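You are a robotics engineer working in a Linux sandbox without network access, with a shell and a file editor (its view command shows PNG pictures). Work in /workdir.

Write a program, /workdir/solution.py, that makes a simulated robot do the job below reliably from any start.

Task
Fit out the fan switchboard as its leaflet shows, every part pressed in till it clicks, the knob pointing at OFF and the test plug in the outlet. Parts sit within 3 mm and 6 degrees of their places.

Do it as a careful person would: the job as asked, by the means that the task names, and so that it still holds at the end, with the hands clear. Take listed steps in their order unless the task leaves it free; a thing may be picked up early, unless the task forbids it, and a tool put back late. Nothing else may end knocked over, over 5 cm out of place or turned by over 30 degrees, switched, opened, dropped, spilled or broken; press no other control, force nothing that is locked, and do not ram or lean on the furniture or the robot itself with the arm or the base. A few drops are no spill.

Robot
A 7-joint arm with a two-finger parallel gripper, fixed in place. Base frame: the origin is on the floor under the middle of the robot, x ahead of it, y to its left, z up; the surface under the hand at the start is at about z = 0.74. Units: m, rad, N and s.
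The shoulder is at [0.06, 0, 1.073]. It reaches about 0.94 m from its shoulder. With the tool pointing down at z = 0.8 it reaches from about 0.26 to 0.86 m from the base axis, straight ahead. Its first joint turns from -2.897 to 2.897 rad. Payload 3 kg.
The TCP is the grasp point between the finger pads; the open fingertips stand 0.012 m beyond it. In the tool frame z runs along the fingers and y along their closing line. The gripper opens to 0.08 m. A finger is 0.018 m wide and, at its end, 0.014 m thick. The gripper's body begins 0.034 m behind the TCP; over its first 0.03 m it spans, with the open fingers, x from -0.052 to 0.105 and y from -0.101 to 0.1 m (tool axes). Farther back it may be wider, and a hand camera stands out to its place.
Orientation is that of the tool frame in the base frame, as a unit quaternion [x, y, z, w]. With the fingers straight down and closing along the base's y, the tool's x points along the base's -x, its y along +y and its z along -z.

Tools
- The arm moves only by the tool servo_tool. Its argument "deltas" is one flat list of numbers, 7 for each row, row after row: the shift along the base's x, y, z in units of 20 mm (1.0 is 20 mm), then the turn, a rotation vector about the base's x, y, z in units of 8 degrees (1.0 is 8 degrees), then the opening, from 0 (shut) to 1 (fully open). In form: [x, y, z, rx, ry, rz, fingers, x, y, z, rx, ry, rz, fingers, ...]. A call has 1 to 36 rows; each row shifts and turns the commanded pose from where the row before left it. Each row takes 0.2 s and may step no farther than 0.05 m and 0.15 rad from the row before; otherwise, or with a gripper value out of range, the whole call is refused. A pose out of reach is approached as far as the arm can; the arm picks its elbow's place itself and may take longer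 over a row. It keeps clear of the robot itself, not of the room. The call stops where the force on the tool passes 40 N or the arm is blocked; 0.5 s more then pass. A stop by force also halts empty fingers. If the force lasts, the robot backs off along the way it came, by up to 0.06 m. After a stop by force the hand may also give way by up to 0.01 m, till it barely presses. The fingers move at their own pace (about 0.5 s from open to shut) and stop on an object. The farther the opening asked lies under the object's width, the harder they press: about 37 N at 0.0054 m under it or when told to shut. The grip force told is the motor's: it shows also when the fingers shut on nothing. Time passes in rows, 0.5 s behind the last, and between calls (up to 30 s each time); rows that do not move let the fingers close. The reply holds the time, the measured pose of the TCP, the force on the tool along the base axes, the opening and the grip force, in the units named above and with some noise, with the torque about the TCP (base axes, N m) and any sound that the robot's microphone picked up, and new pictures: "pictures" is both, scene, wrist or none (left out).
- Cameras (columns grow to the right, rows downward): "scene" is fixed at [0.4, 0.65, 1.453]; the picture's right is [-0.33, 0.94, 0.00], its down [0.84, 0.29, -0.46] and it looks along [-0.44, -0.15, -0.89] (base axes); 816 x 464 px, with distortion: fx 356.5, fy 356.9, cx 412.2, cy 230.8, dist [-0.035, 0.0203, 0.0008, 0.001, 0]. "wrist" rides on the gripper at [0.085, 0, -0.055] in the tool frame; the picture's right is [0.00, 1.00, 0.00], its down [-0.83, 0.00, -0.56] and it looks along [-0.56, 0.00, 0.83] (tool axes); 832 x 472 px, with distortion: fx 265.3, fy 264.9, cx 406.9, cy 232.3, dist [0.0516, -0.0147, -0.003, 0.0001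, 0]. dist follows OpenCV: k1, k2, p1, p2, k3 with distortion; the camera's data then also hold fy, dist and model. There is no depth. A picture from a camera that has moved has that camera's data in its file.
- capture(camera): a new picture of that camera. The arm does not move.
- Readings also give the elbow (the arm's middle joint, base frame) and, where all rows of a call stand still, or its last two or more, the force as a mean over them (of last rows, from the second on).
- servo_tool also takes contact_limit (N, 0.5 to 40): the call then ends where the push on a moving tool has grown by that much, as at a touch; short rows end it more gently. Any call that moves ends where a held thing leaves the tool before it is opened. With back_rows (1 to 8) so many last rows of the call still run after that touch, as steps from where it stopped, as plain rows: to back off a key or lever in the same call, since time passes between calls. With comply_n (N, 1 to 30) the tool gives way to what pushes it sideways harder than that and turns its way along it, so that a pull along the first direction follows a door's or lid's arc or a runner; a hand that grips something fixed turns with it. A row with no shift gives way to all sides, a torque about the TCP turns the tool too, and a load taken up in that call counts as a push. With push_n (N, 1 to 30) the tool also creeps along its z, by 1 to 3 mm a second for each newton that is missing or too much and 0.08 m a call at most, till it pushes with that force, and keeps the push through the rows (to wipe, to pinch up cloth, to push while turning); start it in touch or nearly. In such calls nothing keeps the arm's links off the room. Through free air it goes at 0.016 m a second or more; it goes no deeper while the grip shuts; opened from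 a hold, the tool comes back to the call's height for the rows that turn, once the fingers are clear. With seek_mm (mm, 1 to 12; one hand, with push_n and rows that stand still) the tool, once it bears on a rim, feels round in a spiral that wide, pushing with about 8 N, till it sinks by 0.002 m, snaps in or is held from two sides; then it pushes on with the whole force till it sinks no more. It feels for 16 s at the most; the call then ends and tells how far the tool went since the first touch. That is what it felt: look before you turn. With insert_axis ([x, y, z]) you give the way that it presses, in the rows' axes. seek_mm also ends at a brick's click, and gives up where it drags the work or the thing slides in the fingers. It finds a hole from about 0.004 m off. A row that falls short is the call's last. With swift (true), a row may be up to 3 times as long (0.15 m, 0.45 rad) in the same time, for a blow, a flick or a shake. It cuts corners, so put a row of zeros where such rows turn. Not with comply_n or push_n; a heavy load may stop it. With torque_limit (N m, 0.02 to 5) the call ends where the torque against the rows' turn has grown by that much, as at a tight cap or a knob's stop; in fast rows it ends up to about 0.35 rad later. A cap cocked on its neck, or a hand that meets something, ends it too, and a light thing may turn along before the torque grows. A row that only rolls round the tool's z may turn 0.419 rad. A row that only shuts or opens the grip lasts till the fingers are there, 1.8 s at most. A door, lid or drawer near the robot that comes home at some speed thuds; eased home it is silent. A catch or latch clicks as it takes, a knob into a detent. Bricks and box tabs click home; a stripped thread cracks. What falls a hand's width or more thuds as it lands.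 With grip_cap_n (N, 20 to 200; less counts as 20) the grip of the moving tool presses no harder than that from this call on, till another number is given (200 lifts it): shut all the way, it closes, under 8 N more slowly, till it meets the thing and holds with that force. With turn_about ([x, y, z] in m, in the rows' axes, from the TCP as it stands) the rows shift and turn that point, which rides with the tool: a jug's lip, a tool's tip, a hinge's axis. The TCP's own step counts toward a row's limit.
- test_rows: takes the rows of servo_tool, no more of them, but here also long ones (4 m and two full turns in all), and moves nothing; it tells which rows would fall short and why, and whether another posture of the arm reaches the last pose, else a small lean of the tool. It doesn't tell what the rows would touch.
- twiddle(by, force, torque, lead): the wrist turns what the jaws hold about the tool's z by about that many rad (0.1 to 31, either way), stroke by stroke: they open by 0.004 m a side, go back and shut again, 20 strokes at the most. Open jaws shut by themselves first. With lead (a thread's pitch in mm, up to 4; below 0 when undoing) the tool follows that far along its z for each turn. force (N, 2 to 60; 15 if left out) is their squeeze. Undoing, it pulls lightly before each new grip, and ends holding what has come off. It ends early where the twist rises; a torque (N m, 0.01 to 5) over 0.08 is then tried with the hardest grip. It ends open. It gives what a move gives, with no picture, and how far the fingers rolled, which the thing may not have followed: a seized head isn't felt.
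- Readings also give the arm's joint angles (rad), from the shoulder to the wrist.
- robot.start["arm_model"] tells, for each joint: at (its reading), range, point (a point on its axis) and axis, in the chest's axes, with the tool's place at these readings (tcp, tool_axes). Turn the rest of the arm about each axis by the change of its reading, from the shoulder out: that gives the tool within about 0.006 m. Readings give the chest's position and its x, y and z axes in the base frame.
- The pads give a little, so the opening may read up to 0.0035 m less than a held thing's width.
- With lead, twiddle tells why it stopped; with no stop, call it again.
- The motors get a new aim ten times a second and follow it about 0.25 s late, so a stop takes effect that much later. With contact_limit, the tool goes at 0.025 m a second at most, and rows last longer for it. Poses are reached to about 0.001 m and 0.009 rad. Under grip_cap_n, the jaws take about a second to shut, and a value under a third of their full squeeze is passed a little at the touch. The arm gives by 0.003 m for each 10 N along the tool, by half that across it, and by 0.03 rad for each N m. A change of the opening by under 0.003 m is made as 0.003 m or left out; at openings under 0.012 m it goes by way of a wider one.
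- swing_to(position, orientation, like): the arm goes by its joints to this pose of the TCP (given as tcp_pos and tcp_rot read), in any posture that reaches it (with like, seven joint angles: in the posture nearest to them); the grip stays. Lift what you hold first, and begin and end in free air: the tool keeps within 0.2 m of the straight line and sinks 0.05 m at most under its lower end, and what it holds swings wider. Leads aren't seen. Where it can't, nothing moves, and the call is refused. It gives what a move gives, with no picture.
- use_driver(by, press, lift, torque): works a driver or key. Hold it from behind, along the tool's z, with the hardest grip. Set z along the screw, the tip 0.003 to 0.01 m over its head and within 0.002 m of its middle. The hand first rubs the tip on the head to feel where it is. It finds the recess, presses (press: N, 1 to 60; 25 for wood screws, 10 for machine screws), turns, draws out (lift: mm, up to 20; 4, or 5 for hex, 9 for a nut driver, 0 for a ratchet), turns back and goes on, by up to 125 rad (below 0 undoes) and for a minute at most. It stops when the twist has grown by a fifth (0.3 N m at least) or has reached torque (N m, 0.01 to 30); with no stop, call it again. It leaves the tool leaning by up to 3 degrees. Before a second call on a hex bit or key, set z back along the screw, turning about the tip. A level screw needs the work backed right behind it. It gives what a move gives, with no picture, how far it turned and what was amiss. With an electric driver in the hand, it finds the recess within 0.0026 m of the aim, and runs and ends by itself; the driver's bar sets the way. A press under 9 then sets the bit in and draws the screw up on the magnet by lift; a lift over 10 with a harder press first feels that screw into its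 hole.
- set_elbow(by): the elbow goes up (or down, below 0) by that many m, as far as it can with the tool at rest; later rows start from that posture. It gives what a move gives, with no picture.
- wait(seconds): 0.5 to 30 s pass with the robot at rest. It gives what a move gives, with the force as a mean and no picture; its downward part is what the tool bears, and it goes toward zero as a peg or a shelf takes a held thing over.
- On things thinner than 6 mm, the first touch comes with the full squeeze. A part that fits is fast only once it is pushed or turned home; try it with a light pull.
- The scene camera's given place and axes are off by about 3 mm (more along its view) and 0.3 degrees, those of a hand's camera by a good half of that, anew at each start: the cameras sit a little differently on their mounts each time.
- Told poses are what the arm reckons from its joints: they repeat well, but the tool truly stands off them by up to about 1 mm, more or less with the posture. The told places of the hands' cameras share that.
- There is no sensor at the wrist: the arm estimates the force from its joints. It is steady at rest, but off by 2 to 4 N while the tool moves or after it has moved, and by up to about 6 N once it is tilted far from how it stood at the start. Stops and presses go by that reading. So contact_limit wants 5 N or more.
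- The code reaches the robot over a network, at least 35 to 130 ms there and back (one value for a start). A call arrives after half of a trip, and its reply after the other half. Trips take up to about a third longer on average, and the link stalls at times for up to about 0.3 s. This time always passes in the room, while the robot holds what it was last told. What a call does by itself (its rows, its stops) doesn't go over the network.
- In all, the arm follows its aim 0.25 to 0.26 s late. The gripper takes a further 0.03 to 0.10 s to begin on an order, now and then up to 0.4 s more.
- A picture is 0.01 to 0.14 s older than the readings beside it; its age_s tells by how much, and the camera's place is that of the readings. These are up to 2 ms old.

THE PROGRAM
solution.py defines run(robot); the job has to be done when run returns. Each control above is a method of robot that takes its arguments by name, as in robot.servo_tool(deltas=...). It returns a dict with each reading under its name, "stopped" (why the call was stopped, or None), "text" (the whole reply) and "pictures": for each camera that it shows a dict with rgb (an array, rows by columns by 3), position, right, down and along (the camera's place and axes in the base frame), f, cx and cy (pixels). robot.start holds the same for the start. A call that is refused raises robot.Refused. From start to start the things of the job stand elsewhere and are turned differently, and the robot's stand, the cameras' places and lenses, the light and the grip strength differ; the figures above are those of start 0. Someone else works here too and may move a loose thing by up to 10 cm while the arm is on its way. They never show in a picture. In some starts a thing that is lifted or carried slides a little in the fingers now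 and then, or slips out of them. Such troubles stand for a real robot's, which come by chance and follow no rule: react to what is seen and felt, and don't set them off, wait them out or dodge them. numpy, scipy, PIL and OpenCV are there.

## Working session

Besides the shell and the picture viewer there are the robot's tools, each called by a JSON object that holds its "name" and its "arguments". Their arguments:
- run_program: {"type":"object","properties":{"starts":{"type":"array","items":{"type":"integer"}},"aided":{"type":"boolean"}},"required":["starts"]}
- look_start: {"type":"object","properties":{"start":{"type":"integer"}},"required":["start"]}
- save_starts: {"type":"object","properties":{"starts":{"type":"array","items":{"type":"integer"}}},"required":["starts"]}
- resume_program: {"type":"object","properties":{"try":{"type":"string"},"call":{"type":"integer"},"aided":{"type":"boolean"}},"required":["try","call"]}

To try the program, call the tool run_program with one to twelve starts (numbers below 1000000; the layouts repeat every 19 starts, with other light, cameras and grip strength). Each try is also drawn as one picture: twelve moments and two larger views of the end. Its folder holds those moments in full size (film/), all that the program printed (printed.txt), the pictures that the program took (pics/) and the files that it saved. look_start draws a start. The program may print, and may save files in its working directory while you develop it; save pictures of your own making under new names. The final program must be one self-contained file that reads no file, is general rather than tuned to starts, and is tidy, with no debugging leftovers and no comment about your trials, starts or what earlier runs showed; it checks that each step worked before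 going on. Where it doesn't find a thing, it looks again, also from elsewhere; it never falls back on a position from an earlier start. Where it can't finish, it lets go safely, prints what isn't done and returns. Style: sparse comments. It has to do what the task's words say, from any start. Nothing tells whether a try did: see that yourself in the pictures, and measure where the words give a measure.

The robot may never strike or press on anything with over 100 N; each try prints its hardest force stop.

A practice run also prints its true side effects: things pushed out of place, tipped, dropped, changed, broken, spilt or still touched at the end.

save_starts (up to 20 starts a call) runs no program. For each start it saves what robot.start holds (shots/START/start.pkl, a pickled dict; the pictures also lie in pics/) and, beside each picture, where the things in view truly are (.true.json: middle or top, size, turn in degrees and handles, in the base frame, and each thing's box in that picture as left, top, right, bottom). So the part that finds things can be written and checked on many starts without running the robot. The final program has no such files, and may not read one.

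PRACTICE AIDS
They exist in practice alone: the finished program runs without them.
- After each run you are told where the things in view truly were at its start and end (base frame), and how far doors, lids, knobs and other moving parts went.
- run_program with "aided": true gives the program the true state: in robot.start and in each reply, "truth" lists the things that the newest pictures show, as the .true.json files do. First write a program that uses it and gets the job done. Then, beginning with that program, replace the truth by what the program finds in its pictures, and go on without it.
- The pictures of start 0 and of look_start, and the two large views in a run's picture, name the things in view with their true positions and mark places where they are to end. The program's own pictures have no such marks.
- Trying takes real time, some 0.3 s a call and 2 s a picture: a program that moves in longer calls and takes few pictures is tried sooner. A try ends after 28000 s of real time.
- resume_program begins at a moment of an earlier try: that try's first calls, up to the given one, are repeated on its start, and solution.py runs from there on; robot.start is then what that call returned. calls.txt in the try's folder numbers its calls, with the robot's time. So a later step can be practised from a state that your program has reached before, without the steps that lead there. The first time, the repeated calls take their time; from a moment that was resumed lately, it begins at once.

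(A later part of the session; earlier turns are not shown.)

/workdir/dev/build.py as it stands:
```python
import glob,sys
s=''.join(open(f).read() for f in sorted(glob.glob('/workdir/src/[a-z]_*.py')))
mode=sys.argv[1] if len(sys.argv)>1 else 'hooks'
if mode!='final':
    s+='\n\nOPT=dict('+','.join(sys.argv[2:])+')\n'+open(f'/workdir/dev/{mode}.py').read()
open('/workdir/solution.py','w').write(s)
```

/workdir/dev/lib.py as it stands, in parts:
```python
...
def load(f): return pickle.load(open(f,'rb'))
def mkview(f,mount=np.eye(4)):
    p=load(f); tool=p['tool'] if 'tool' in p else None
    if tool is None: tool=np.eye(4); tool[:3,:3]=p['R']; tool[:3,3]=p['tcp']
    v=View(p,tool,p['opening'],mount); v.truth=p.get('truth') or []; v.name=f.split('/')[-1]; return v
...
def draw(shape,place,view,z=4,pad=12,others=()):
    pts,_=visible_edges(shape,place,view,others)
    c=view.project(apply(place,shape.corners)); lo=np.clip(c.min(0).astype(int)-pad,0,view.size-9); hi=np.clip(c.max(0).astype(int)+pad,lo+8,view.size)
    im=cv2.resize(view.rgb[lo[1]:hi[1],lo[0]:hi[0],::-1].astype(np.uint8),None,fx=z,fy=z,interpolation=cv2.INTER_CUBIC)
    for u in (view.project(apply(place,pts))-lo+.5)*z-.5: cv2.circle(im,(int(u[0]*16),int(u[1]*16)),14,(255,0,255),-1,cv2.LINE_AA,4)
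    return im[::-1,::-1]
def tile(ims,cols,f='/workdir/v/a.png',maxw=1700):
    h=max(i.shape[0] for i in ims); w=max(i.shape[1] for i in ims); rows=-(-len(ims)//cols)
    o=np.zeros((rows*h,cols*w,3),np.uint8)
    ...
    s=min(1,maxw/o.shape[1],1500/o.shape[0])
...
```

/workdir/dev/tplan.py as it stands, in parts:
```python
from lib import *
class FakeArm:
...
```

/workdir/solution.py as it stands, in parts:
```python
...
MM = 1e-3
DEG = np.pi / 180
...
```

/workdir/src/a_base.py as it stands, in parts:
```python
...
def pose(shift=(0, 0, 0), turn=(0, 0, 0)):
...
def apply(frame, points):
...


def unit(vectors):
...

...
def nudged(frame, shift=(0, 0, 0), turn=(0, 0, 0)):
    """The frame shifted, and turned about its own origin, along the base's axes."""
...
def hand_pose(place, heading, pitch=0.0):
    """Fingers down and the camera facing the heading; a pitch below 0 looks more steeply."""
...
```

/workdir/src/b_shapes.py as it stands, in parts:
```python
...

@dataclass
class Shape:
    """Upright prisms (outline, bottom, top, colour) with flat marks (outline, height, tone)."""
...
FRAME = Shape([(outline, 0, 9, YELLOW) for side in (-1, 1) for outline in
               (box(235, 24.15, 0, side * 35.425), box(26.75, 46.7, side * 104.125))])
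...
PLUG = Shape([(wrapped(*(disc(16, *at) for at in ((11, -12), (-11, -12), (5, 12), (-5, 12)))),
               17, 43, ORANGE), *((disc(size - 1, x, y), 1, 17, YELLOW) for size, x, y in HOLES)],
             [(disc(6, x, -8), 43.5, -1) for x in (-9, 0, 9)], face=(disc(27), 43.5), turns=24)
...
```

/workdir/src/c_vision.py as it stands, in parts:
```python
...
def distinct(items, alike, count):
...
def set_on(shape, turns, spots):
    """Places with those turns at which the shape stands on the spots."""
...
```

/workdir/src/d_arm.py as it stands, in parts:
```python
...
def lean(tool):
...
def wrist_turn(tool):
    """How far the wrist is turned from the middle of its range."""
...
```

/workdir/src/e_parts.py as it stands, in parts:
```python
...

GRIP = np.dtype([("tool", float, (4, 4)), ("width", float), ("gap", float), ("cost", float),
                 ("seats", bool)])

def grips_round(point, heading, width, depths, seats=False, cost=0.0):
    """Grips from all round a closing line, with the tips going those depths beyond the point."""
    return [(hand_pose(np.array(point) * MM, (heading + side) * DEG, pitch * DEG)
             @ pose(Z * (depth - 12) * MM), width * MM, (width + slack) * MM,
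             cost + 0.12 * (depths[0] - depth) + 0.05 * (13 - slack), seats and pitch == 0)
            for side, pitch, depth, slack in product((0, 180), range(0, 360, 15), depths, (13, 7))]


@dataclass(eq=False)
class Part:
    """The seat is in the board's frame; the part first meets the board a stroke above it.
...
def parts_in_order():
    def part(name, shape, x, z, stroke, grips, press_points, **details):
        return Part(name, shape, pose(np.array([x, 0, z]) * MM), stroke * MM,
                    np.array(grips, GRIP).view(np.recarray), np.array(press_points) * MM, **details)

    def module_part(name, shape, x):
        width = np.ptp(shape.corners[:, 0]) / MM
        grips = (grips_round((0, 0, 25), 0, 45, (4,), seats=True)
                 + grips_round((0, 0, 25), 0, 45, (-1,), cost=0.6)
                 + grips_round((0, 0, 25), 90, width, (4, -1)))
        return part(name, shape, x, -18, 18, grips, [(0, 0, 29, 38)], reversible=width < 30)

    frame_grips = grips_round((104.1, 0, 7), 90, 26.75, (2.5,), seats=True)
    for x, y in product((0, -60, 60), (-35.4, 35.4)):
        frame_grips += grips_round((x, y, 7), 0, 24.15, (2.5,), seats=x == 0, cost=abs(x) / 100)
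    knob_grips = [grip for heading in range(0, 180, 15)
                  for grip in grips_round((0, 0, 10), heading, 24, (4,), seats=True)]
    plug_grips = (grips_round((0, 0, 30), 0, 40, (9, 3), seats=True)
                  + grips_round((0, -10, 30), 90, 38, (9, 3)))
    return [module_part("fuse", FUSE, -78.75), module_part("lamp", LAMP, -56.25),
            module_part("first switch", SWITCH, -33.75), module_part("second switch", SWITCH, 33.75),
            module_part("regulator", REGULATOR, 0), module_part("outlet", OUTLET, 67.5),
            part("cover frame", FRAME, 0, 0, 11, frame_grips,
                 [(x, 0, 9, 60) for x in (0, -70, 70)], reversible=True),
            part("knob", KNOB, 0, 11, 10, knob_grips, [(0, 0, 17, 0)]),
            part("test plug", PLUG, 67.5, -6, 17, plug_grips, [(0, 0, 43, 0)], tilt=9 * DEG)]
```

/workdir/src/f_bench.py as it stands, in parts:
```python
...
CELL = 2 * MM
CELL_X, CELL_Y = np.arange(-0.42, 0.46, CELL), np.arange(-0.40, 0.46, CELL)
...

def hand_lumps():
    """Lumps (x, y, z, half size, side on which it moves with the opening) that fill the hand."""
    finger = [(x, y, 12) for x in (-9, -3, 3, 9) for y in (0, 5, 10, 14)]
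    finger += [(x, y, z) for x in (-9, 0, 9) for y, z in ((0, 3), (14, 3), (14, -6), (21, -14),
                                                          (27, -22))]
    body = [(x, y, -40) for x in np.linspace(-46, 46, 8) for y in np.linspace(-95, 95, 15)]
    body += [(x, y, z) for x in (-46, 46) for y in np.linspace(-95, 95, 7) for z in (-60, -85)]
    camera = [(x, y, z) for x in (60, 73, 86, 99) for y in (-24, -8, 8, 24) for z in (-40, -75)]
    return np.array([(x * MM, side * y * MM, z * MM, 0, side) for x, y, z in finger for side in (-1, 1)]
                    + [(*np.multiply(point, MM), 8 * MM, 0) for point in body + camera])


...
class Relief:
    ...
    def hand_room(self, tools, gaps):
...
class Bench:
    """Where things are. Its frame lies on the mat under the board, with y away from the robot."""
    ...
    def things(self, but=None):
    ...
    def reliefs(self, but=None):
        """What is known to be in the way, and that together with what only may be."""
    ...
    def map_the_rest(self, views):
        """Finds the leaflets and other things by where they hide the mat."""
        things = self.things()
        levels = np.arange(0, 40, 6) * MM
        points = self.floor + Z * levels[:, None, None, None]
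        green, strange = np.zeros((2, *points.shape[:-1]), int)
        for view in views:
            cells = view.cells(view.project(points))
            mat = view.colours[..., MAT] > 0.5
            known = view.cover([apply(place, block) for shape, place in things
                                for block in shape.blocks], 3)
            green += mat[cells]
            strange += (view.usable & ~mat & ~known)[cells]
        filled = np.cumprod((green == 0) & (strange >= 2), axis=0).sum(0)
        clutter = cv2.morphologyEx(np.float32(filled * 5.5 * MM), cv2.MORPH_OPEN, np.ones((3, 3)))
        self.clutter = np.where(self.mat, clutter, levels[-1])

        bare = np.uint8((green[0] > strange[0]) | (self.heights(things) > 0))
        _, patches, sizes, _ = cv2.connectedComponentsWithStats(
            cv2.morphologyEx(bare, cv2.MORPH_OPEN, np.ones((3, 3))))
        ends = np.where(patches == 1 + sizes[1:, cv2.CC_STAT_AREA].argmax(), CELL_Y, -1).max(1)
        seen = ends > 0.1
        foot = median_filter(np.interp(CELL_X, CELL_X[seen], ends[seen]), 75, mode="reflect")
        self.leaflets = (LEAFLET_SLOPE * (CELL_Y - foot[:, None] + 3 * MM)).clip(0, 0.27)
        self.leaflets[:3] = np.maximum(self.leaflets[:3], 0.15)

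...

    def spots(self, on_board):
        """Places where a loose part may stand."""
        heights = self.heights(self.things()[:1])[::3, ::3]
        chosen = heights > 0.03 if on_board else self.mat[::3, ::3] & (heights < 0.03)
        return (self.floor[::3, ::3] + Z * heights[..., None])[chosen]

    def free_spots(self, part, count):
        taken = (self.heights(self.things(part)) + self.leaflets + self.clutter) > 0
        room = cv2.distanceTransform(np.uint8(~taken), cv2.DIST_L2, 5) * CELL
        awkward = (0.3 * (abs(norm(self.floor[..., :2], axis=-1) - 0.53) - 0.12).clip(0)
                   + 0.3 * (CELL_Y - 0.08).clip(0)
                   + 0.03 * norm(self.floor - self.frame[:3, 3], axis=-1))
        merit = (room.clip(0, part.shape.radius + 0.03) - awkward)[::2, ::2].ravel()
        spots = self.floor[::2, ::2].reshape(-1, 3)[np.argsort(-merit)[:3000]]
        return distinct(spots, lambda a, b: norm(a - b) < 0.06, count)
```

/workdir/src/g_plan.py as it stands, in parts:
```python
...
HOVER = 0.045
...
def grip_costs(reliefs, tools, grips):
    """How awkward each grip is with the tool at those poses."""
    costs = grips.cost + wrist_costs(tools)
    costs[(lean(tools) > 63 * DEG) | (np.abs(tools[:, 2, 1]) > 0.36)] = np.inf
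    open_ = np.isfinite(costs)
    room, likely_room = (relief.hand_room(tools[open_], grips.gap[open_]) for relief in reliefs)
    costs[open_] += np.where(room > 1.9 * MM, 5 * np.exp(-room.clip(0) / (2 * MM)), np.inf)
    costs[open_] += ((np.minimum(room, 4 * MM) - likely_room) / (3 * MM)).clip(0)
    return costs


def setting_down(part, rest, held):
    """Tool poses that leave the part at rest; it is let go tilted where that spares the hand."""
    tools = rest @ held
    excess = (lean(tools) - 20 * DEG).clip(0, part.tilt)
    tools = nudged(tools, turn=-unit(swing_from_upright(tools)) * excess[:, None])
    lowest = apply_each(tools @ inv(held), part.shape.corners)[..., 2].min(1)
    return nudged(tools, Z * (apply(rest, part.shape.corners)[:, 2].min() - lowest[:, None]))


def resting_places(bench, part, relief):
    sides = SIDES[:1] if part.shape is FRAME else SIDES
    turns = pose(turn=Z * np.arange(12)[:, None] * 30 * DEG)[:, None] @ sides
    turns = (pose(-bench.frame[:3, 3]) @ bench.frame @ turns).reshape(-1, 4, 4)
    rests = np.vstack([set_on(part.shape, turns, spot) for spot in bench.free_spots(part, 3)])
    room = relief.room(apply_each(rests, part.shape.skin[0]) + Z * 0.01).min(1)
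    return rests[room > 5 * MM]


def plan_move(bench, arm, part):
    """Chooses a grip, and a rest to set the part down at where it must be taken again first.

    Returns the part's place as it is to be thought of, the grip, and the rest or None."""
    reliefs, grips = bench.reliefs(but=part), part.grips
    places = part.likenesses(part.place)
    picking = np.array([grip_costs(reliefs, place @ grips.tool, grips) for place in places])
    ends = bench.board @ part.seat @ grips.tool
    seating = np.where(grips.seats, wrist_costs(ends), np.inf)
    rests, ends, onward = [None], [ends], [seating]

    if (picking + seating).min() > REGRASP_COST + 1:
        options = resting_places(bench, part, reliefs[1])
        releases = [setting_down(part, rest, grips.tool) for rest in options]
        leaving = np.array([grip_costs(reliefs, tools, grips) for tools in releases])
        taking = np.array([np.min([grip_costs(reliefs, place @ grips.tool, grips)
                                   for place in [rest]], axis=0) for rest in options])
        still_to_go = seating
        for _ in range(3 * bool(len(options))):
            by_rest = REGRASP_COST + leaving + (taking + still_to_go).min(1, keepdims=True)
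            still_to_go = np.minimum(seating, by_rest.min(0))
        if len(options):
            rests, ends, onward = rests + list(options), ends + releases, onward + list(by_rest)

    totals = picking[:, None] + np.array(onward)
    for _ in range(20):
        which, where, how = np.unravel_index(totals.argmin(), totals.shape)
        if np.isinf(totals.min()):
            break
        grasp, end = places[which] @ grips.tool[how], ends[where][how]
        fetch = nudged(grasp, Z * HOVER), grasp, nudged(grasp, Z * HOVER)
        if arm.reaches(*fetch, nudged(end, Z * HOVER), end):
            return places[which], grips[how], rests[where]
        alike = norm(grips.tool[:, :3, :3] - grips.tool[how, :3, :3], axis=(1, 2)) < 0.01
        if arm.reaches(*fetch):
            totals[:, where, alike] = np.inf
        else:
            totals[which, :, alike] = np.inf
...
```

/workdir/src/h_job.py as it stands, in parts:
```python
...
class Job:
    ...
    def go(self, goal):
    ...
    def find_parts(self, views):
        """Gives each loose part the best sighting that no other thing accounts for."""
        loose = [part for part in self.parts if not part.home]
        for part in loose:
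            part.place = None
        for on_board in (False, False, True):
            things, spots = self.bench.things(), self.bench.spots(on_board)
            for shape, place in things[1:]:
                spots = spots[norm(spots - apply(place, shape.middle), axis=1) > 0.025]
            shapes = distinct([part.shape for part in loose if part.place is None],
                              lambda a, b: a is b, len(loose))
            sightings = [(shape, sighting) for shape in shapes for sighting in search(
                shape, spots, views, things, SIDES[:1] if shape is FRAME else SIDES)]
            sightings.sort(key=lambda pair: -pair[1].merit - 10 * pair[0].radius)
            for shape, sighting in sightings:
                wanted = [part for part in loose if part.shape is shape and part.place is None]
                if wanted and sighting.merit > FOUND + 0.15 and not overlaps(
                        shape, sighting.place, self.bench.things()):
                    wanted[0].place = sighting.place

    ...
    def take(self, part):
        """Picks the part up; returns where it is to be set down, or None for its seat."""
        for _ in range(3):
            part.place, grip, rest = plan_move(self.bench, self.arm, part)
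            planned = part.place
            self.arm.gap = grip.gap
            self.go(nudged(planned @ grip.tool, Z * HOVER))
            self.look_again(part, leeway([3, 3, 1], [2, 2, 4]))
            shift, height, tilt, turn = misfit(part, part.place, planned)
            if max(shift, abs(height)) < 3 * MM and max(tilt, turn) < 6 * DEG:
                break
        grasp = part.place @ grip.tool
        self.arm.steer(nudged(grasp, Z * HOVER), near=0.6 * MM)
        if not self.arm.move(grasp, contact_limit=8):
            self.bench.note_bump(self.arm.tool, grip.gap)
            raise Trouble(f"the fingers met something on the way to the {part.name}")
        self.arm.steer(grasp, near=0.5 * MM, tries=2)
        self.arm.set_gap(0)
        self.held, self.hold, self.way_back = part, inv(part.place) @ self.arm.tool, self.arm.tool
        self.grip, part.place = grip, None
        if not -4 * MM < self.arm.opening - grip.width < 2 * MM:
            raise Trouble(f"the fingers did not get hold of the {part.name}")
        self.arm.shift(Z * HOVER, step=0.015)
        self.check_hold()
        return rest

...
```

```bash
cd /workdir/dev && export OMP_NUM_THREADS=1 && (python3 tplan.py 2 3 4 5 6 7 8 9 10 > /tmp/tp0.txt 2>&1 &) ; python3 tplan.py 11 12 13 14 15 16 17 18 > /tmp/tp1.txt 2>&1; sleep 35; cat /tmp/tp0.txt /tmp/tp1.txt; python3 - <<'E'
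from lib import *
tile([cv2.imread(f'/tmp/map{n}.png')[40:380,:380] for n in range(19)],5,maxw=1900)
E
```

```text
2 board [-0.  -0.1 -0.8  0.  -0.  -0.1] mount [ 0.4 -0.5  1.  -0.1 -0.1  0.1] 31s
3 board [-0.  -0.   0.1 -0.2  0.  -0. ] mount [ 0.4 -0.1  0.4 -0.  -0.1 -0. ] 23s
  OFF knob [-0.3 -0.7 -0.2 -2.2  0.8 -3. ]
4 board [-0.  -0.   0.1 -0.  -0.  -0. ] mount [-0.  -0.2  0.  -0.  -0.  -0. ] 29s
5 board [-0.   0.   0.5 -0.1 -0.1 -0. ] mount [ 0.5  0.1 -0.4  0.  -0.1 -0. ] 32s
6 board [-0.  -0.   0.3  0.1 -0.   0. ] mount [ 0.1 -0.3 -0.1 -0.1 -0.   0. ] 34s
  OFF knob [ 0.4  0.3  0.6  1.6 -1.6  2. ]
7 board [ 0.  -0.1 -0.6  0.1 -0.  -0.1] mount [-0.1 -0.3  0.7 -0.   0.   0.1] 33s
8 board [ 0.  -0.1 -0.3 -0.  -0.  -0. ] mount [ 0.2 -0.2  0.5 -0.  -0.   0. ] 30s
9 board [-0.   0.   0.6  0.2 -0.1  0. ] mount [-0.1  0.  -0.5 -0.   0.  -0. ] 29s
10 board [-0.  -0.   0.3 -0.   0.   0. ] mount [-0.2 -0.  -0.2 -0.   0.  -0. ] 28s
11 board [-0.  -0.  -0.1 -0.1 -0.   0. ] mount [-0.2 -0.2  0.3 -0.   0.  -0. ] 30s
12 board [-0.   0.   0.4  0.  -0.1  0. ] mount [-0.1 -0.2 -0.2 -0.1  0.  -0. ] 26s
13 board [ 0.   0.1  0.7 -0.1  0.   0.1] mount [-0.7 -0.1 -0.6 -0.1  0.1 -0.1] 31s
  OFF knob [-0.1 -0.6  1.  -0.3  0.9  8.4]
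14 board [-0.  -0.1 -0.5 -0.3 -0.1 -0.1] mount [ 0.6 -0.2  0.8 -0.  -0.1  0.1] 28s
15 board [-0.  -0.   0.5 -0.  -0.  -0. ] mount [-0.   0.  -0.5 -0.  -0.  -0. ] 31s
  OFF knob [-0.2 -0.1  0.3 -1.3 -0.1  3.8]
16 board [-0.1 -0.1  0.5  0.1 -0.1 -0. ] mount [ 0.6  0.1 -0.4 -0.  -0.1  0. ] 34s
17 board [-0.  -0.   0.4  0.  -0.1  0. ] mount [ 0.1 -0.3 -0.1 -0.1 -0.  -0. ] 33s
18 board [-0.   0.   0.1  0.  -0.   0. ] mount [ 0.  0. -0.  0. -0. -0.] 30s
  OFF knob [-0.2  0.2  0.2  0.8  1.  -3. ]
```

View /workdir/v/a.png

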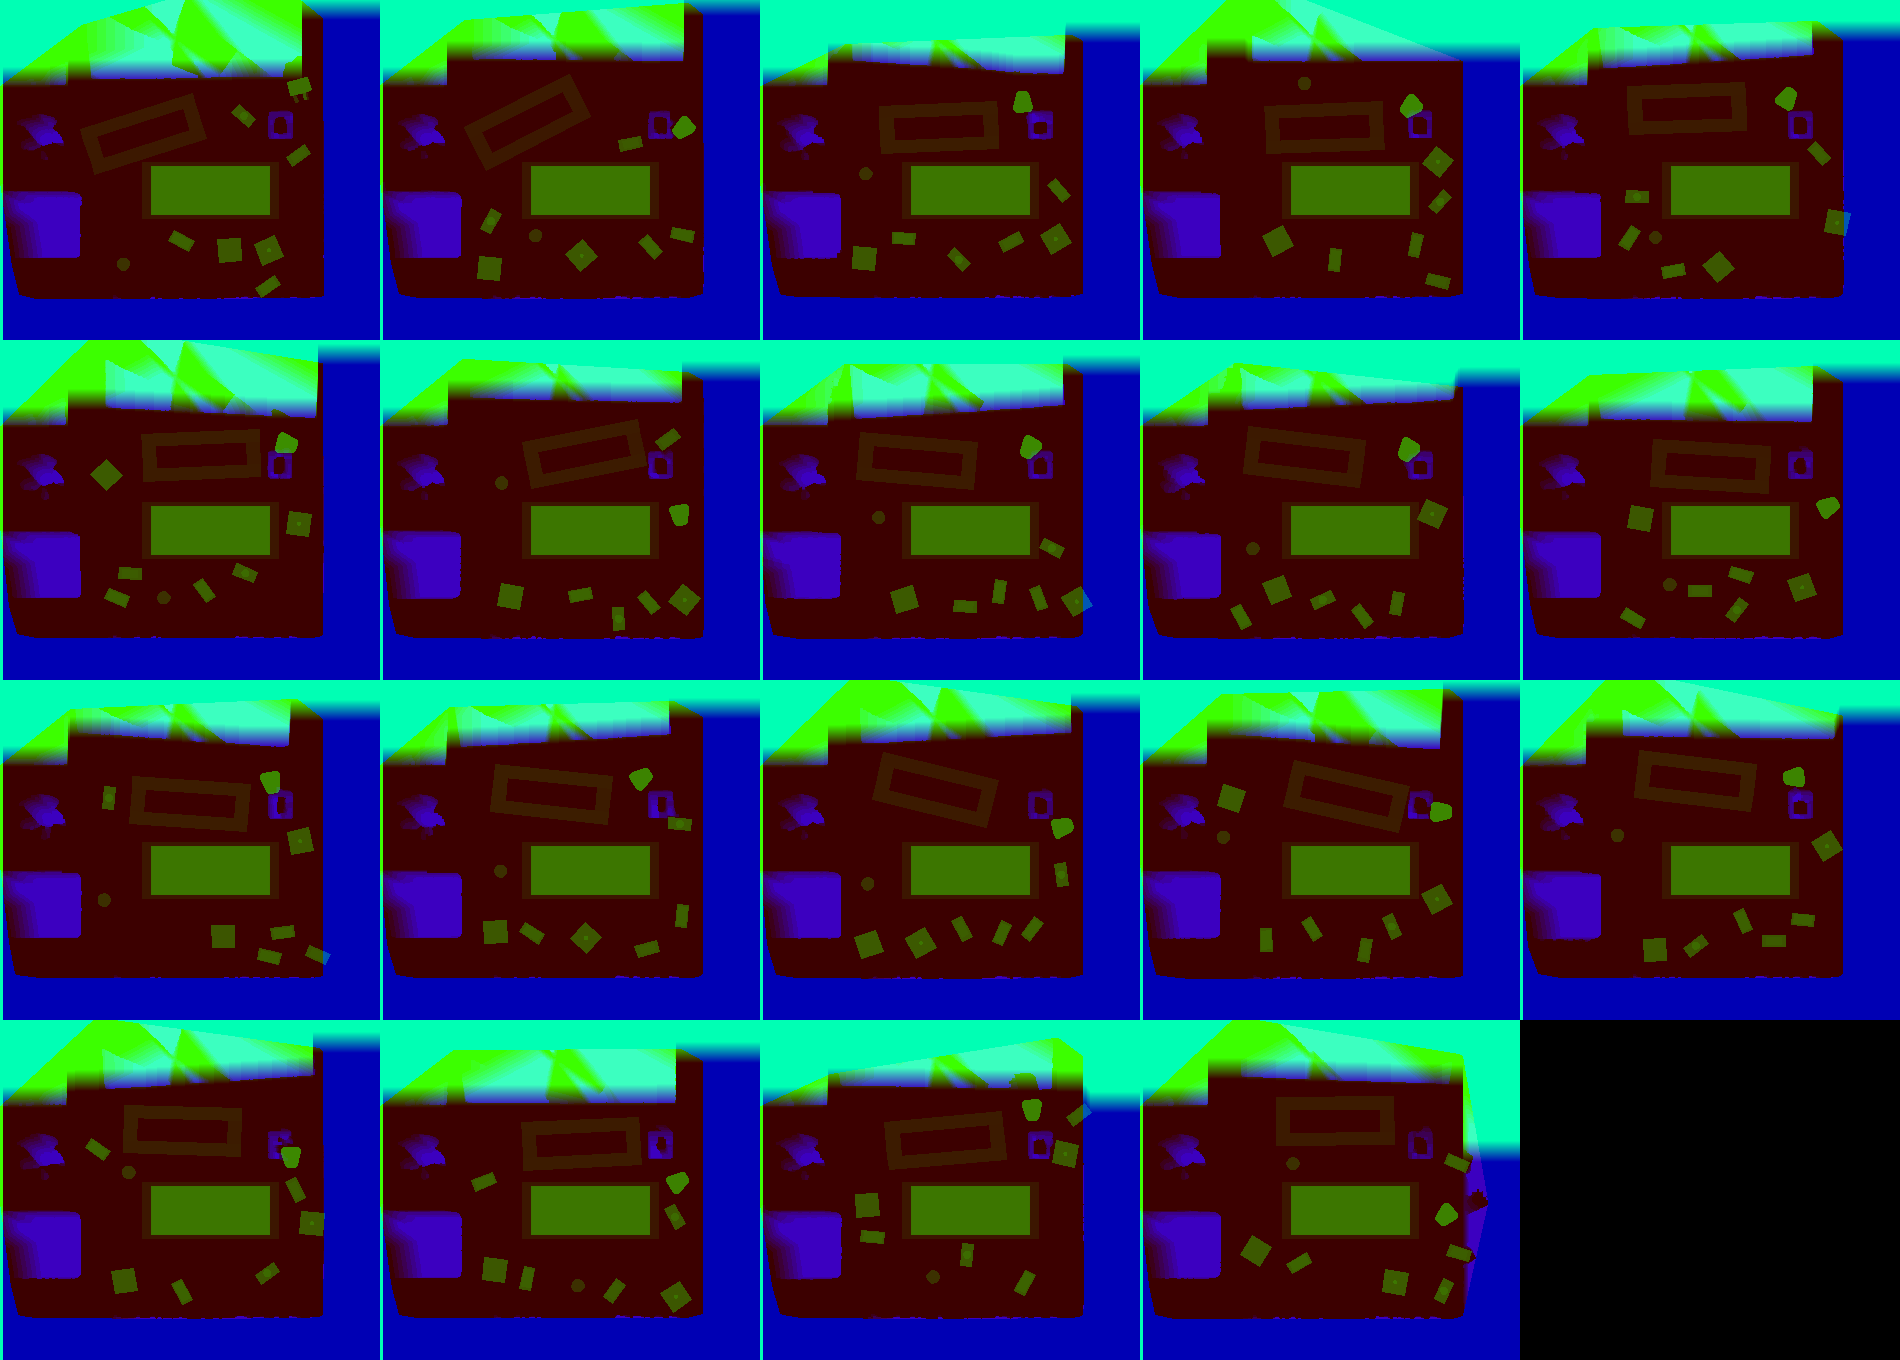

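```bash
cd /workdir && python3 - <<'E'
s=open('src/f_bench.py').read()
s=s.replace('''        self.clutter = np.where(self.mat, clutter, levels[-1])
''','''        self.clutter = np.where(self.mat, clutter, (0.35 * distance_to(self.mat)).clip(0, 0.04))
''')
a=s.index('        ends = np.where(patches'); b=s.index('        self.leaflets = (LEAFLET')
s=s[:a]+'''        bare = patches == 1 + sizes[1:, cv2.CC_STAT_AREA].argmax()
        ends = np.where(bare, CELL_Y, -1).max(1)
        seen = (ends > 0.1) & (bare.sum(1) * CELL > 0.2)
        foot = np.interp(CELL_X, CELL_X[seen], median_filter(ends[seen], 75))
'''+s[b:]
s=s.replace('''def hand_lumps():''','''def distance_to(cells):
    return cv2.distanceTransform(np.uint8(~cells), cv2.DIST_L2, 5) * CELL


def hand_lumps():''')
s=s.replace('''        taken = (self.heights(self.things(part)) + self.leaflets + self.clutter) > 0
        room = cv2.distanceTransform(np.uint8(~taken), cv2.DIST_L2, 5) * CELL
''','''        room = distance_to(self.heights(self.things(part)) + self.leaflets + self.clutter > 0)
''')
s=s.replace('''    def spots(self, on_board):
        """Places where a loose part may stand."""
        heights = self.heights(self.things()[:1])[::3, ::3]
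        chosen = heights > 0.03 if on_board else self.mat[::3, ::3] & (heights < 0.03)
        return (self.floor[::3, ::3] + Z * heights[..., None])[chosen]
''','''    def spots(self, anywhere):
        """Places where a loose part may stand: on the mat, or also beside it and on the board."""
        heights = self.heights(self.things()[:1])
        chosen = distance_to(self.mat) < 0.09 if anywhere else self.mat & (heights < 0.03)
        return (self.floor + Z * heights[..., None])[::3, ::3][chosen[::3, ::3]]
''')
open('src/f_bench.py','w').write(s)
s=open('src/h_job.py').read()
s=s.replace('for on_board in (False, False, True):','for anywhere in (False, False, True):').replace('self.bench.spots(on_board)','self.bench.spots(anywhere)')
open('src/h_job.py','w').write(s)
s=open('src/g_plan.py').read()
s=s.replace('''        taking = np.array([np.min([grip_costs(reliefs, place @ grips.tool, grips)
                                   for place in [rest]], axis=0) for rest in options])
''','''        taking = np.array([grip_costs(reliefs, rest @ grips.tool, grips) for rest in options])
''')
open('src/g_plan.py','w').write(s)
E
cat > dev/tplan2.py <<'E'
from lib import *
class FakeArm:
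    def reaches(self,*s): return True
class Rb: start=dict(opening=.08)
for n in map(int,sys.argv[1:]):
    board,mount,places,mat,_,_=load(f'/tmp/bench{n}.pkl')
    vs=[mkview(f'../data/{n}/{k}.pkl',mount) for k in ['s1','s2','s3','s4','s5','s6','plug0']]
    j=Job(Rb); b=j.bench=Bench(board,j.parts); b.mat=mat
    for p,q in zip(j.parts,places): p.place=q
    b.map_the_rest(vs); line=f'{n}: '
    for p in j.parts:
        for k in range(5):
            t0=time.time()
            try: pl,g,rest=plan_move(b,FakeArm(),p)
            except Trouble as t: line+=f'[{p.name} FAIL] '; break
            tool=pl@g.tool; R=b.reliefs(p)
            rooms=[r.hand_room(tool[None],g.gap)[0]*1000 for r in R]
            if rest is not None or min(rooms)<3.9 or p.shape in (FRAME,PLUG) or abs(wrist_turn(tool))>150*DEG:
                line+=f"[{p.name[:6]} w{g.width*1000:.0f} gap{g.gap*1000:.0f} lean{lean(tool)/DEG:.0f} wr{wrist_turn(tool)/DEG:.0f} room{rooms[0]:.0f}/{rooms[1]:.0f}"
                line+=(f" seatwr{wrist_turn(board@p.seat@g.tool)/DEG:.0f}" if rest is None else f" ->{(inv(board)@rest)[:2,3]*1000//1} up{rest[2,2]:.0f} {time.time()-t0:.1f}s")+'] '
            if rest is None: break
            p.place=rest
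        p.home=True
    print(line,flush=True)
E
cd dev && export OMP_NUM_THREADS=1 && (python3 tplan2.py 0 1 2 3 4 5 6 7 8 9 > /tmp/tp0.txt 2>&1 &) ; python3 tplan2.py 10 11 12 13 14 15 16 17 18 > /tmp/tp1.txt 2>&1; sleep 15; cat /tmp/tp0.txt /tmp/tp1.txt
```

```text
Traceback (most recent call last):
  File "/workdir/dev/tplan2.py", line 18, in <module>
    if rest is not None or min(rooms)<3.9 or p.shape in (FRAME,PLUG) or abs(wrist_turn(tool))>150*DEG:
                                             ^^^^^^^^^^^^^^^^^^^^^^^
  File "<string>", line 14, in __eq__
ValueError: operands could not be broadcast together with shapes (4,2) (28,2) 
```

```bash
cd /workdir && sed -i 's/^@dataclass\nclass Shape/X/' src/b_shapes.py && python3 - <<'E'
s=open('src/b_shapes.py').read()
s=s.replace('@dataclass\nclass Shape','@dataclass(eq=False)\nclass Shape')
open('src/b_shapes.py','w').write(s)
s=open('src/h_job.py').read()
s=s.replace('''            shapes = distinct([part.shape for part in loose if part.place is None],
                              lambda a, b: a is b, len(loose))
''','''            shapes = dict.fromkeys(part.shape for part in loose if part.place is None)
''')
open('src/h_job.py','w').write(s)
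E
cd dev && export OMP_NUM_THREADS=1 && (python3 tplan2.py 0 1 2 3 4 5 6 7 8 9 > /tmp/tp0.txt 2>&1 &) ; python3 tplan2.py 10 11 12 13 14 15 16 17 18 > /tmp/tp1.txt 2>&1; sleep 15; cat /tmp/tp0.txt /tmp/tp1.txt
```

```text
0: [fuse w22 gap35 lean15 wr32 room6/6 ->[-196.  -20.] up1 5.8s] [second w45 gap52 lean0 wr45 room12/0 seatwr78] [cover  w27 gap40 lean0 wr-6 room4/4 seatwr-6] [test p w40 gap47 lean20 wr7 room2/0 ->[ 139. -131.] up-0 5.3s] [test p w40 gap53 lean0 wr63 room6/6 ->[ 100. -109.] up0 5.3s] [test p w40 gap53 lean45 wr-115 room11/-4 ->[ 120. -120.] up1 5.5s] [test p w40 gap53 lean0 wr64 room12/12 seatwr-99] 
1: [lamp w22 gap35 lean1 wr50 room6/6 ->[-188.  -80.] up1 5.9s] [regula w45 gap58 lean0 wr152 room11/11 seatwr28] [cover  w27 gap40 lean0 wr130 room3/3 seatwr-50] [knob w24 gap37 lean15 wr65 room4/4 ->[-152. -100.] up1 12.6s] [test p w40 gap53 lean0 wr1 room12/-0 seatwr-144] 
2: [cover  w27 gap40 lean0 wr113 room5/5 seatwr-49] [knob w24 gap37 lean2 wr-162 room5/5 seatwr-150] [test p w38 gap51 lean0 wr-45 room12/2 ->[  60. -121.] up1 5.8s] [test p w40 gap53 lean0 wr63 room10/10 seatwr37] 
3: [cover  w24 gap37 lean0 wr33 room4/4 seatwr32] [knob FAIL] [test p w40 gap53 lean4 wr-3 room4/4 seatwr-142] 
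4: [lamp w22 gap35 lean1 wr2 room12/12 ->[ 112. -116.] up1 6.2s] [regula w45 gap58 lean1 wr-137 room12/0 seatwr30] [cover  w27 gap40 lean0 wr-52 room4/4 seatwr-49] [knob w24 gap37 lean0 wr-123 room2/2 seatwr-105] [test p w40 gap53 lean16 wr13 room6/6 ->[  60. -120.] up1 5.3s] [test p w40 gap53 lean0 wr3 room10/10 seatwr37] 
5: [cover  w27 gap40 lean0 wr-61 room5/5 seatwr132] [test p w40 gap53 lean7 wr-58 room2/2 seatwr39] 
6: [fuse w22 gap35 lean1 wr-59 room12/12 ->[-196.    0.] up1 6.0s] [lamp w45 gap58 lean2 wr-5 room6/-2 seatwr25] [cover  w27 gap40 lean0 wr126 room4/4 seatwr-49] [test p w40 gap53 lean0 wr-123 room12/12 seatwr37] 
7: [cover  w27 gap40 lean0 wr-67 room4/4 seatwr142] [knob w24 gap37 lean0 wr-151 room5/5 seatwr-48] [test p w40 gap53 lean28 wr20 room4/4 ->[  60. -121.] up1 5.3s] [test p w40 gap53 lean0 wr17 room10/10 seatwr-132] 
8: [cover  w27 gap40 lean0 wr-79 room2/2 seatwr127] [knob w24 gap37 lean2 wr-150 room6/6 seatwr57] [test p w40 gap53 lean13 wr8 room6/6 ->[  60. -120.] up1 4.8s] [test p w40 gap53 lean0 wr59 room10/10 seatwr33] 
9: [cover  w27 gap40 lean0 wr-66 room4/4 seatwr137] [knob w24 gap37 lean1 wr-81 room2/2 seatwr67] [test p w40 gap53 lean0 wr-7 room12/12 seatwr43] 
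10: [cover  w27 gap40 lean0 wr141 room4/4 seatwr-11] [test p w38 gap51 lean4 wr-4 room12/12 ->[  60. -121.] up1 5.5s] [test p w40 gap53 lean0 wr-69 room10/10 seatwr76] 
11: [fuse w45 gap58 lean2 wr-45 room12/0 seatwr20] [cover  w27 gap40 lean0 wr-77 room5/5 seatwr130] [knob w24 gap37 lean14 wr21 room3/3 ->[-152. -101.] up1 14.0s] [test p w40 gap53 lean0 wr-14 room9/9 seatwr36] 
12: [cover  w27 gap40 lean0 wr-83 room4/4 seatwr127] [test p w40 gap53 lean0 wr-28 room12/12 seatwr33] 
13: [cover  w27 gap40 lean0 wr-77 room5/5 seatwr131] [test p w40 gap53 lean3 wr-42 room12/2 seatwr37] 
14: [cover  w24 gap37 lean0 wr18 room5/5 seatwr24] [test p w40 gap53 lean1 wr-44 room12/12 seatwr-148] 
15: [lamp w22 gap35 lean1 wr-11 room10/10 ->[  60. -117.] up1 6.1s] [cover  w27 gap40 lean0 wr-66 room5/5 seatwr137] [knob FAIL] [test p w40 gap53 lean0 wr-123 room12/-4 seatwr43] 
16: [cover  w27 gap34 lean0 wr-46 room5/-17 seatwr-48] [test p w40 gap53 lean0 wr-8 room7/7 seatwr38] 
17: [fuse w22 gap35 lean1 wr-74 room12/12 ->[   0. -117.] up1 5.6s] [regula w44 gap58 lean1 wr33 room12/12 ->[-152. -121.] up1 6.0s] [cover  w27 gap40 lean0 wr-51 room4/4 seatwr-54] [test p w38 gap51 lean0 wr-43 room2/2 ->[  60. -121.] up1 5.5s] [test p w40 gap53 lean0 wr-33 room12/12 seatwr32] 
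18: [lamp w22 gap35 lean15 wr31 room11/0 ->[ 168. -104.] up1 6.2s] [first  w22 gap29 lean0 wr24 room12/0 ->[ 168. -104.] up1 5.9s] [cover  w24 gap37 lean0 wr31 room4/4 seatwr28] [knob FAIL] [test p w40 gap53 lean1 wr0 room12/10 seatwr-145] 
```

```bash
cd /workdir && python3 - <<'E'
s=open('src/e_parts.py').read()
s=s.replace("heading, 24, (4,), seats=True)]","heading, 24, (4, 0), seats=True)]").replace("range(0, 180, 15)\n                  for grip","range(0, 180, 20)\n                  for grip")
open('src/e_parts.py','w').write(s)
s=open('src/f_bench.py').read()
s=s.replace("for z in (-40, -75)]","for z in (-47, -75)]")
open('src/f_bench.py','w').write(s)
s=open('src/g_plan.py').read()
s=s.replace("    rests = np.vstack([set_on(part.shape, turns, spot) for spot in bench.free_spots(part, 3)])","    rests = np.vstack([set_on(part.shape, turns, spot)\n                       for spot in bench.free_spots(part, 18 // len(sides))])")
open('src/g_plan.py','w').write(s)
E
cd dev && export OMP_NUM_THREADS=1 && (python3 tplan2.py 0 1 3 4 > /tmp/tp0.txt 2>&1 &) ; python3 tplan2.py 11 15 16 18 > /tmp/tp1.txt 2>&1; python3 - <<'E'
from lib import *
board,mount,places,mat,_,_=load('/tmp/bench0.pkl')
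print((inv(board)@places[-1]).round(3))
vs=[mkview(f'../data/0/{k}.pkl',mount) for k in ['s1','s4','s5','s6','plug0','plug1']]
tile([draw(PLUG,places[-1],v,z=4,pad=25) for v in vs],3)
E
sleep 10; cat /tmp/tp0.txt /tmp/tp1.txt
```

```text
[[ 0.21 -0.94 -0.27  0.18]
 [ 0.06 -0.26  0.96  0.18]
 [-0.98 -0.22  0.   -0.02]
 [ 0.    0.    0.    1.  ]]
0: [fuse w22 gap35 lean15 wr32 room6/6 ->[-196.  -20.] up1 6.0s] [second w45 gap52 lean0 wr45 room12/0 seatwr78] [cover  w27 gap40 lean0 wr-6 room4/4 seatwr-6] [test p w40 gap47 lean20 wr7 room2/0 ->[ 139. -131.] up-0 5.1s] [test p w40 gap53 lean0 wr63 room6/6 ->[ 100. -109.] up0 5.1s] [test p w40 gap53 lean45 wr-115 room11/-4 ->[ 120. -120.] up1 4.9s] [test p w40 gap53 lean0 wr64 room12/12 seatwr-99] 
1: [lamp w22 gap35 lean1 wr50 room6/6 ->[-188.  -80.] up1 5.2s] [regula w45 gap58 lean0 wr152 room11/11 seatwr28] [cover  w27 gap40 lean0 wr130 room3/3 seatwr-50] [test p w40 gap53 lean0 wr1 room12/-0 seatwr-144] 
11: [fuse w45 gap58 lean2 wr-45 room12/0 seatwr20] [cover  w27 gap40 lean0 wr-77 room5/5 seatwr130] [knob w24 gap37 lean1 wr-149 room3/3 seatwr68] [test p w40 gap53 lean0 wr-14 room9/9 seatwr36] 
15: [lamp w22 gap35 lean1 wr-11 room10/10 ->[  60. -117.] up1 6.0s] [cover  w27 gap40 lean0 wr-66 room5/5 seatwr137] [knob w24 gap37 lean3 wr162 room3/3 seatwr-105] [test p w40 gap53 lean0 wr-123 room12/-4 seatwr43] 
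16: [cover  w27 gap40 lean0 wr-62 room4/4 seatwr132] [test p w40 gap53 lean0 wr-8 room7/7 seatwr38] 
18: [lamp w22 gap35 lean15 wr31 room11/0 ->[ 168. -104.] up1 5.6s] [first  w22 gap29 lean0 wr24 room12/0 ->[ 168. -104.] up1 5.7s] [cover  w24 gap37 lean0 wr31 room4/4 seatwr28] [knob w24 gap37 lean2 wr121 room4/4 seatwr-91] [test p w40 gap53 lean1 wr0 room12/10 seatwr-145] 
```

View /workdir/v/a.png

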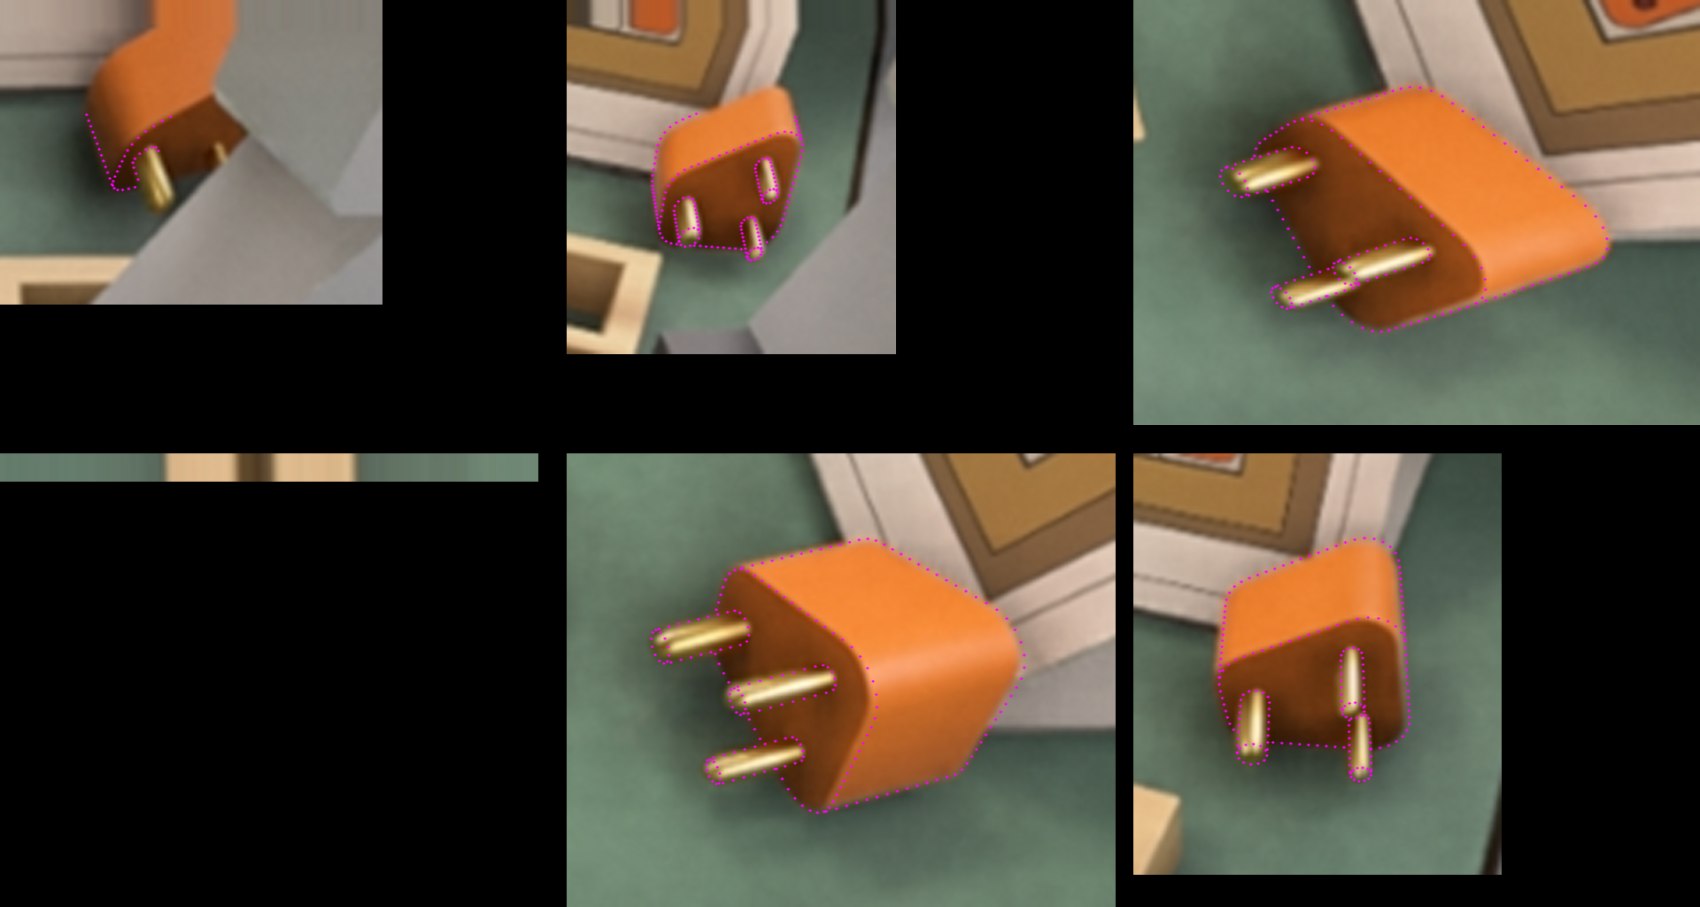

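```bash
cd /workdir && python3 - <<'E'
s=open('src/e_parts.py').read()
s=s.replace('''GRIP = np.dtype([("tool", float, (4, 4)), ("width", float), ("gap", float), ("cost", float),
                 ("seats", bool)])''','''GRIP = np.dtype([("tool", float, (4, 4)), ("point", float, 3), ("width", float), ("gap", float),
                 ("cost", float), ("seats", bool)])''')
s=s.replace('''    return [(hand_pose(np.array(point) * MM, (heading + side) * DEG, pitch * DEG)
             @ pose(Z * (depth - 12) * MM), width * MM, (width + slack) * MM,''','''    point = np.array(point) * MM
    return [(hand_pose(point, (heading + side) * DEG, pitch * DEG) @ pose(Z * (depth - 12) * MM),
             point, width * MM, (width + slack) * MM,''')
open('src/e_parts.py','w').write(s)
s=open('src/g_plan.py').read()
s=s.replace('''def setting_down(''','''def taking(place, grips):
    """Tool poses for those grips. A closing line that is nearly level is made quite so."""
    tools, points = place @ grips.tool, apply(place, grips.point)
    slope = tools[..., 2:3, 1]
    turn = unit(np.cross(Z, tools[..., :3, 1])) * np.arcsin(slope * (np.abs(slope) < 0.3))
    return pose(points, turn) @ pose(-points) @ tools


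def setting_down(''')
s=s.replace("(np.abs(tools[:, 2, 1]) > 0.36)","(np.abs(tools[:, 2, 1]) > 0.5)")
s=s.replace('''    picking = np.array([grip_costs(reliefs, place @ grips.tool, grips) for place in places])
''','''    picking = np.array([grip_costs(reliefs, taking(place, grips), grips) for place in places])
''')
s=s.replace('''        taking = np.array([grip_costs(reliefs, rest @ grips.tool, grips) for rest in options])
''','''        retaking = np.array([grip_costs(reliefs, rest @ grips.tool, grips) for rest in options])
''').replace("(taking + still_to_go)","(retaking + still_to_go)")
s=s.replace("grasp, end = places[which] @ grips.tool[how], ends[where][how]","grasp, end = taking(places[which], grips[how]), ends[where][how]")
open('src/g_plan.py','w').write(s)
s=open('src/h_job.py').read()
s=s.replace("self.go(nudged(planned @ grip.tool, Z * HOVER))","self.go(nudged(taking(planned, grip), Z * HOVER))")
s=s.replace("grasp = part.place @ grip.tool","grasp = taking(part.place, grip)")
s=s.replace('''        self.held, self.hold, self.way_back = part, inv(part.place) @ self.arm.tool, self.arm.tool
        self.grip, part.place = grip, None
''','''        self.held, self.hold, self.way_back, part.place = part, grip.tool, grasp, None
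''')
open('src/h_job.py','w').write(s)
E
sed -i 's/tool=pl@g.tool/tool=taking(pl,g)/' dev/tplan2.py; cd dev; OMP_NUM_THREADS=1 python3 tplan2.py 0 7; cat /tmp/tp0.txt | tail -2; cd ..; python3 dev/build.py hooks
```

```text
0: [fuse w45 gap58 lean15 wr122 room6/6 ->[ 52. 116.] up1 4.8s] [second w45 gap52 lean0 wr45 room12/0 seatwr78] [cover  w27 gap40 lean0 wr-6 room4/4 seatwr-6] [test p w40 gap53 lean15 wr5 room2/2 ->[ 139. -131.] up-0 4.9s] [test p w40 gap53 lean0 wr63 room5/5 ->[ 100. -109.] up0 5.3s] [test p w40 gap53 lean45 wr-115 room10/-4 ->[ 120. -120.] up1 5.2s] [test p w40 gap53 lean0 wr64 room12/12 seatwr-99] 
7: [cover  w27 gap40 lean0 wr-67 room4/4 seatwr142] [test p w40 gap53 lean12 wr21 room6/4 ->[ -60. -121.] up1 5.6s] [test p w40 gap53 lean0 wr94 room12/12 seatwr48] 
3: [cover  w24 gap37 lean0 wr33 room4/4 seatwr32] [knob w24 gap37 lean15 wr-68 room7/7 ->[ -60. -105.] up1 19.4s] [test p w40 gap53 lean4 wr-3 room4/4 seatwr-142] 
4: [lamp w22 gap35 lean1 wr2 room12/12 ->[ 112. -116.] up1 6.5s] [regula w45 gap58 lean1 wr-137 room12/0 seatwr30] [cover  w27 gap40 lean0 wr-52 room4/4 seatwr-49] [test p w40 gap53 lean16 wr13 room6/6 ->[  60. -120.] up1 5.4s] [test p w40 gap53 lean0 wr-27 room12/12 seatwr37] 
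```

{"name": "run_program", "arguments": {"starts": [9]}}

```text
start 9: the program ran to its end; ended at 412 s after 294 calls; force stops 0; side effects: none; picture: runs/013_start9/film.png
truly, at the start (base frame, m): black fuse module middle [0.215, 0.359, 0.758], turned 98.0 degrees; red lamp module middle [0.19, 0.439, 0.755], turned -136.0 degrees; white switch module middle [0.27, 0.404, 0.756], turned 28.0 degrees; grey regulator module middle [0.339, 0.299, 0.759], turned 156.0 degrees; white switch module middle [0.057, 0.495, 0.756], turned 14.0 degrees; white outlet module middle [0.209, 0.625, 0.754], turned -145.0 degrees; cover frame middle [0.381, 0.599, 0.745], turned -49.0 degrees; speed knob middle [0.156, 0.49, 0.749], turned -174.0 degrees; orange test plug middle [0.491, 0.376, 0.761], turned -108.0 degrees; yellow scrap tray middle [0.042, 0.658, 0.752], turned -45.0 degrees; white grille middle [-0.088, 0.774, 0.822], turned -45.0 degrees; red spinner nut middle [-0.088, 0.774, 0.815], turned -45.0 degrees
truly, at the end (base frame, m): black fuse module middle [0.263, 0.537, 0.78], turned 135.0 degrees; red lamp module middle [0.279, 0.521, 0.778], turned -45.0 degrees; white switch module middle [0.294, 0.504, 0.778], turned 135.0 degrees; grey regulator module middle [0.318, 0.481, 0.782], turned -45.0 degrees; white switch module middle [0.342, 0.457, 0.778], turned -45.0 degrees; white outlet module middle [0.366, 0.433, 0.777], turned -45.0 degrees; cover frame middle [0.318, 0.481, 0.785], turned 135.0 degrees; speed knob middle [0.156, 0.49, 0.749], turned -174.0 degrees; orange test plug middle [0.491, 0.376, 0.761], turned -108.0 degrees; switchboard leaflet middle [0.508, 0.736, 0.873], turned -46.0 degrees; yellow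 scrap tray middle [0.042, 0.658, 0.752], turned -45.0 degrees; cracked impeller middle [0.161, 0.787, 0.756], turned -45.0 degrees; red t-shirt middle [0.58, 0.215, 0.757], its own corners (two of the hem, then the upper outer ends) [[0.689, 0.241, 0.757], [0.545, 0.302, 0.753], [0.418, 0.128, 0.761], [0.514, 0.095, 0.784]], the middle of its top edge [0.575, 0.154, 0.741], 36% lying open
 405.4 TROUBLE the hand finds no way to take the cover frame
 405.4 TROUBLE the hand finds no way to take the cover frame
 405.4 TROUBLE the hand finds no way to take the cover frame
 405.4 TROUBLE the hand finds no way to take the cover frame
 405.4 TROUBLE the hand finds no way to take the cover frame
Stopped: the hand finds no way to take the cover frame.
Not fitted: cover frame, knob, test plug.
 411.7 end {'calls': 294, 'views': 41}
```

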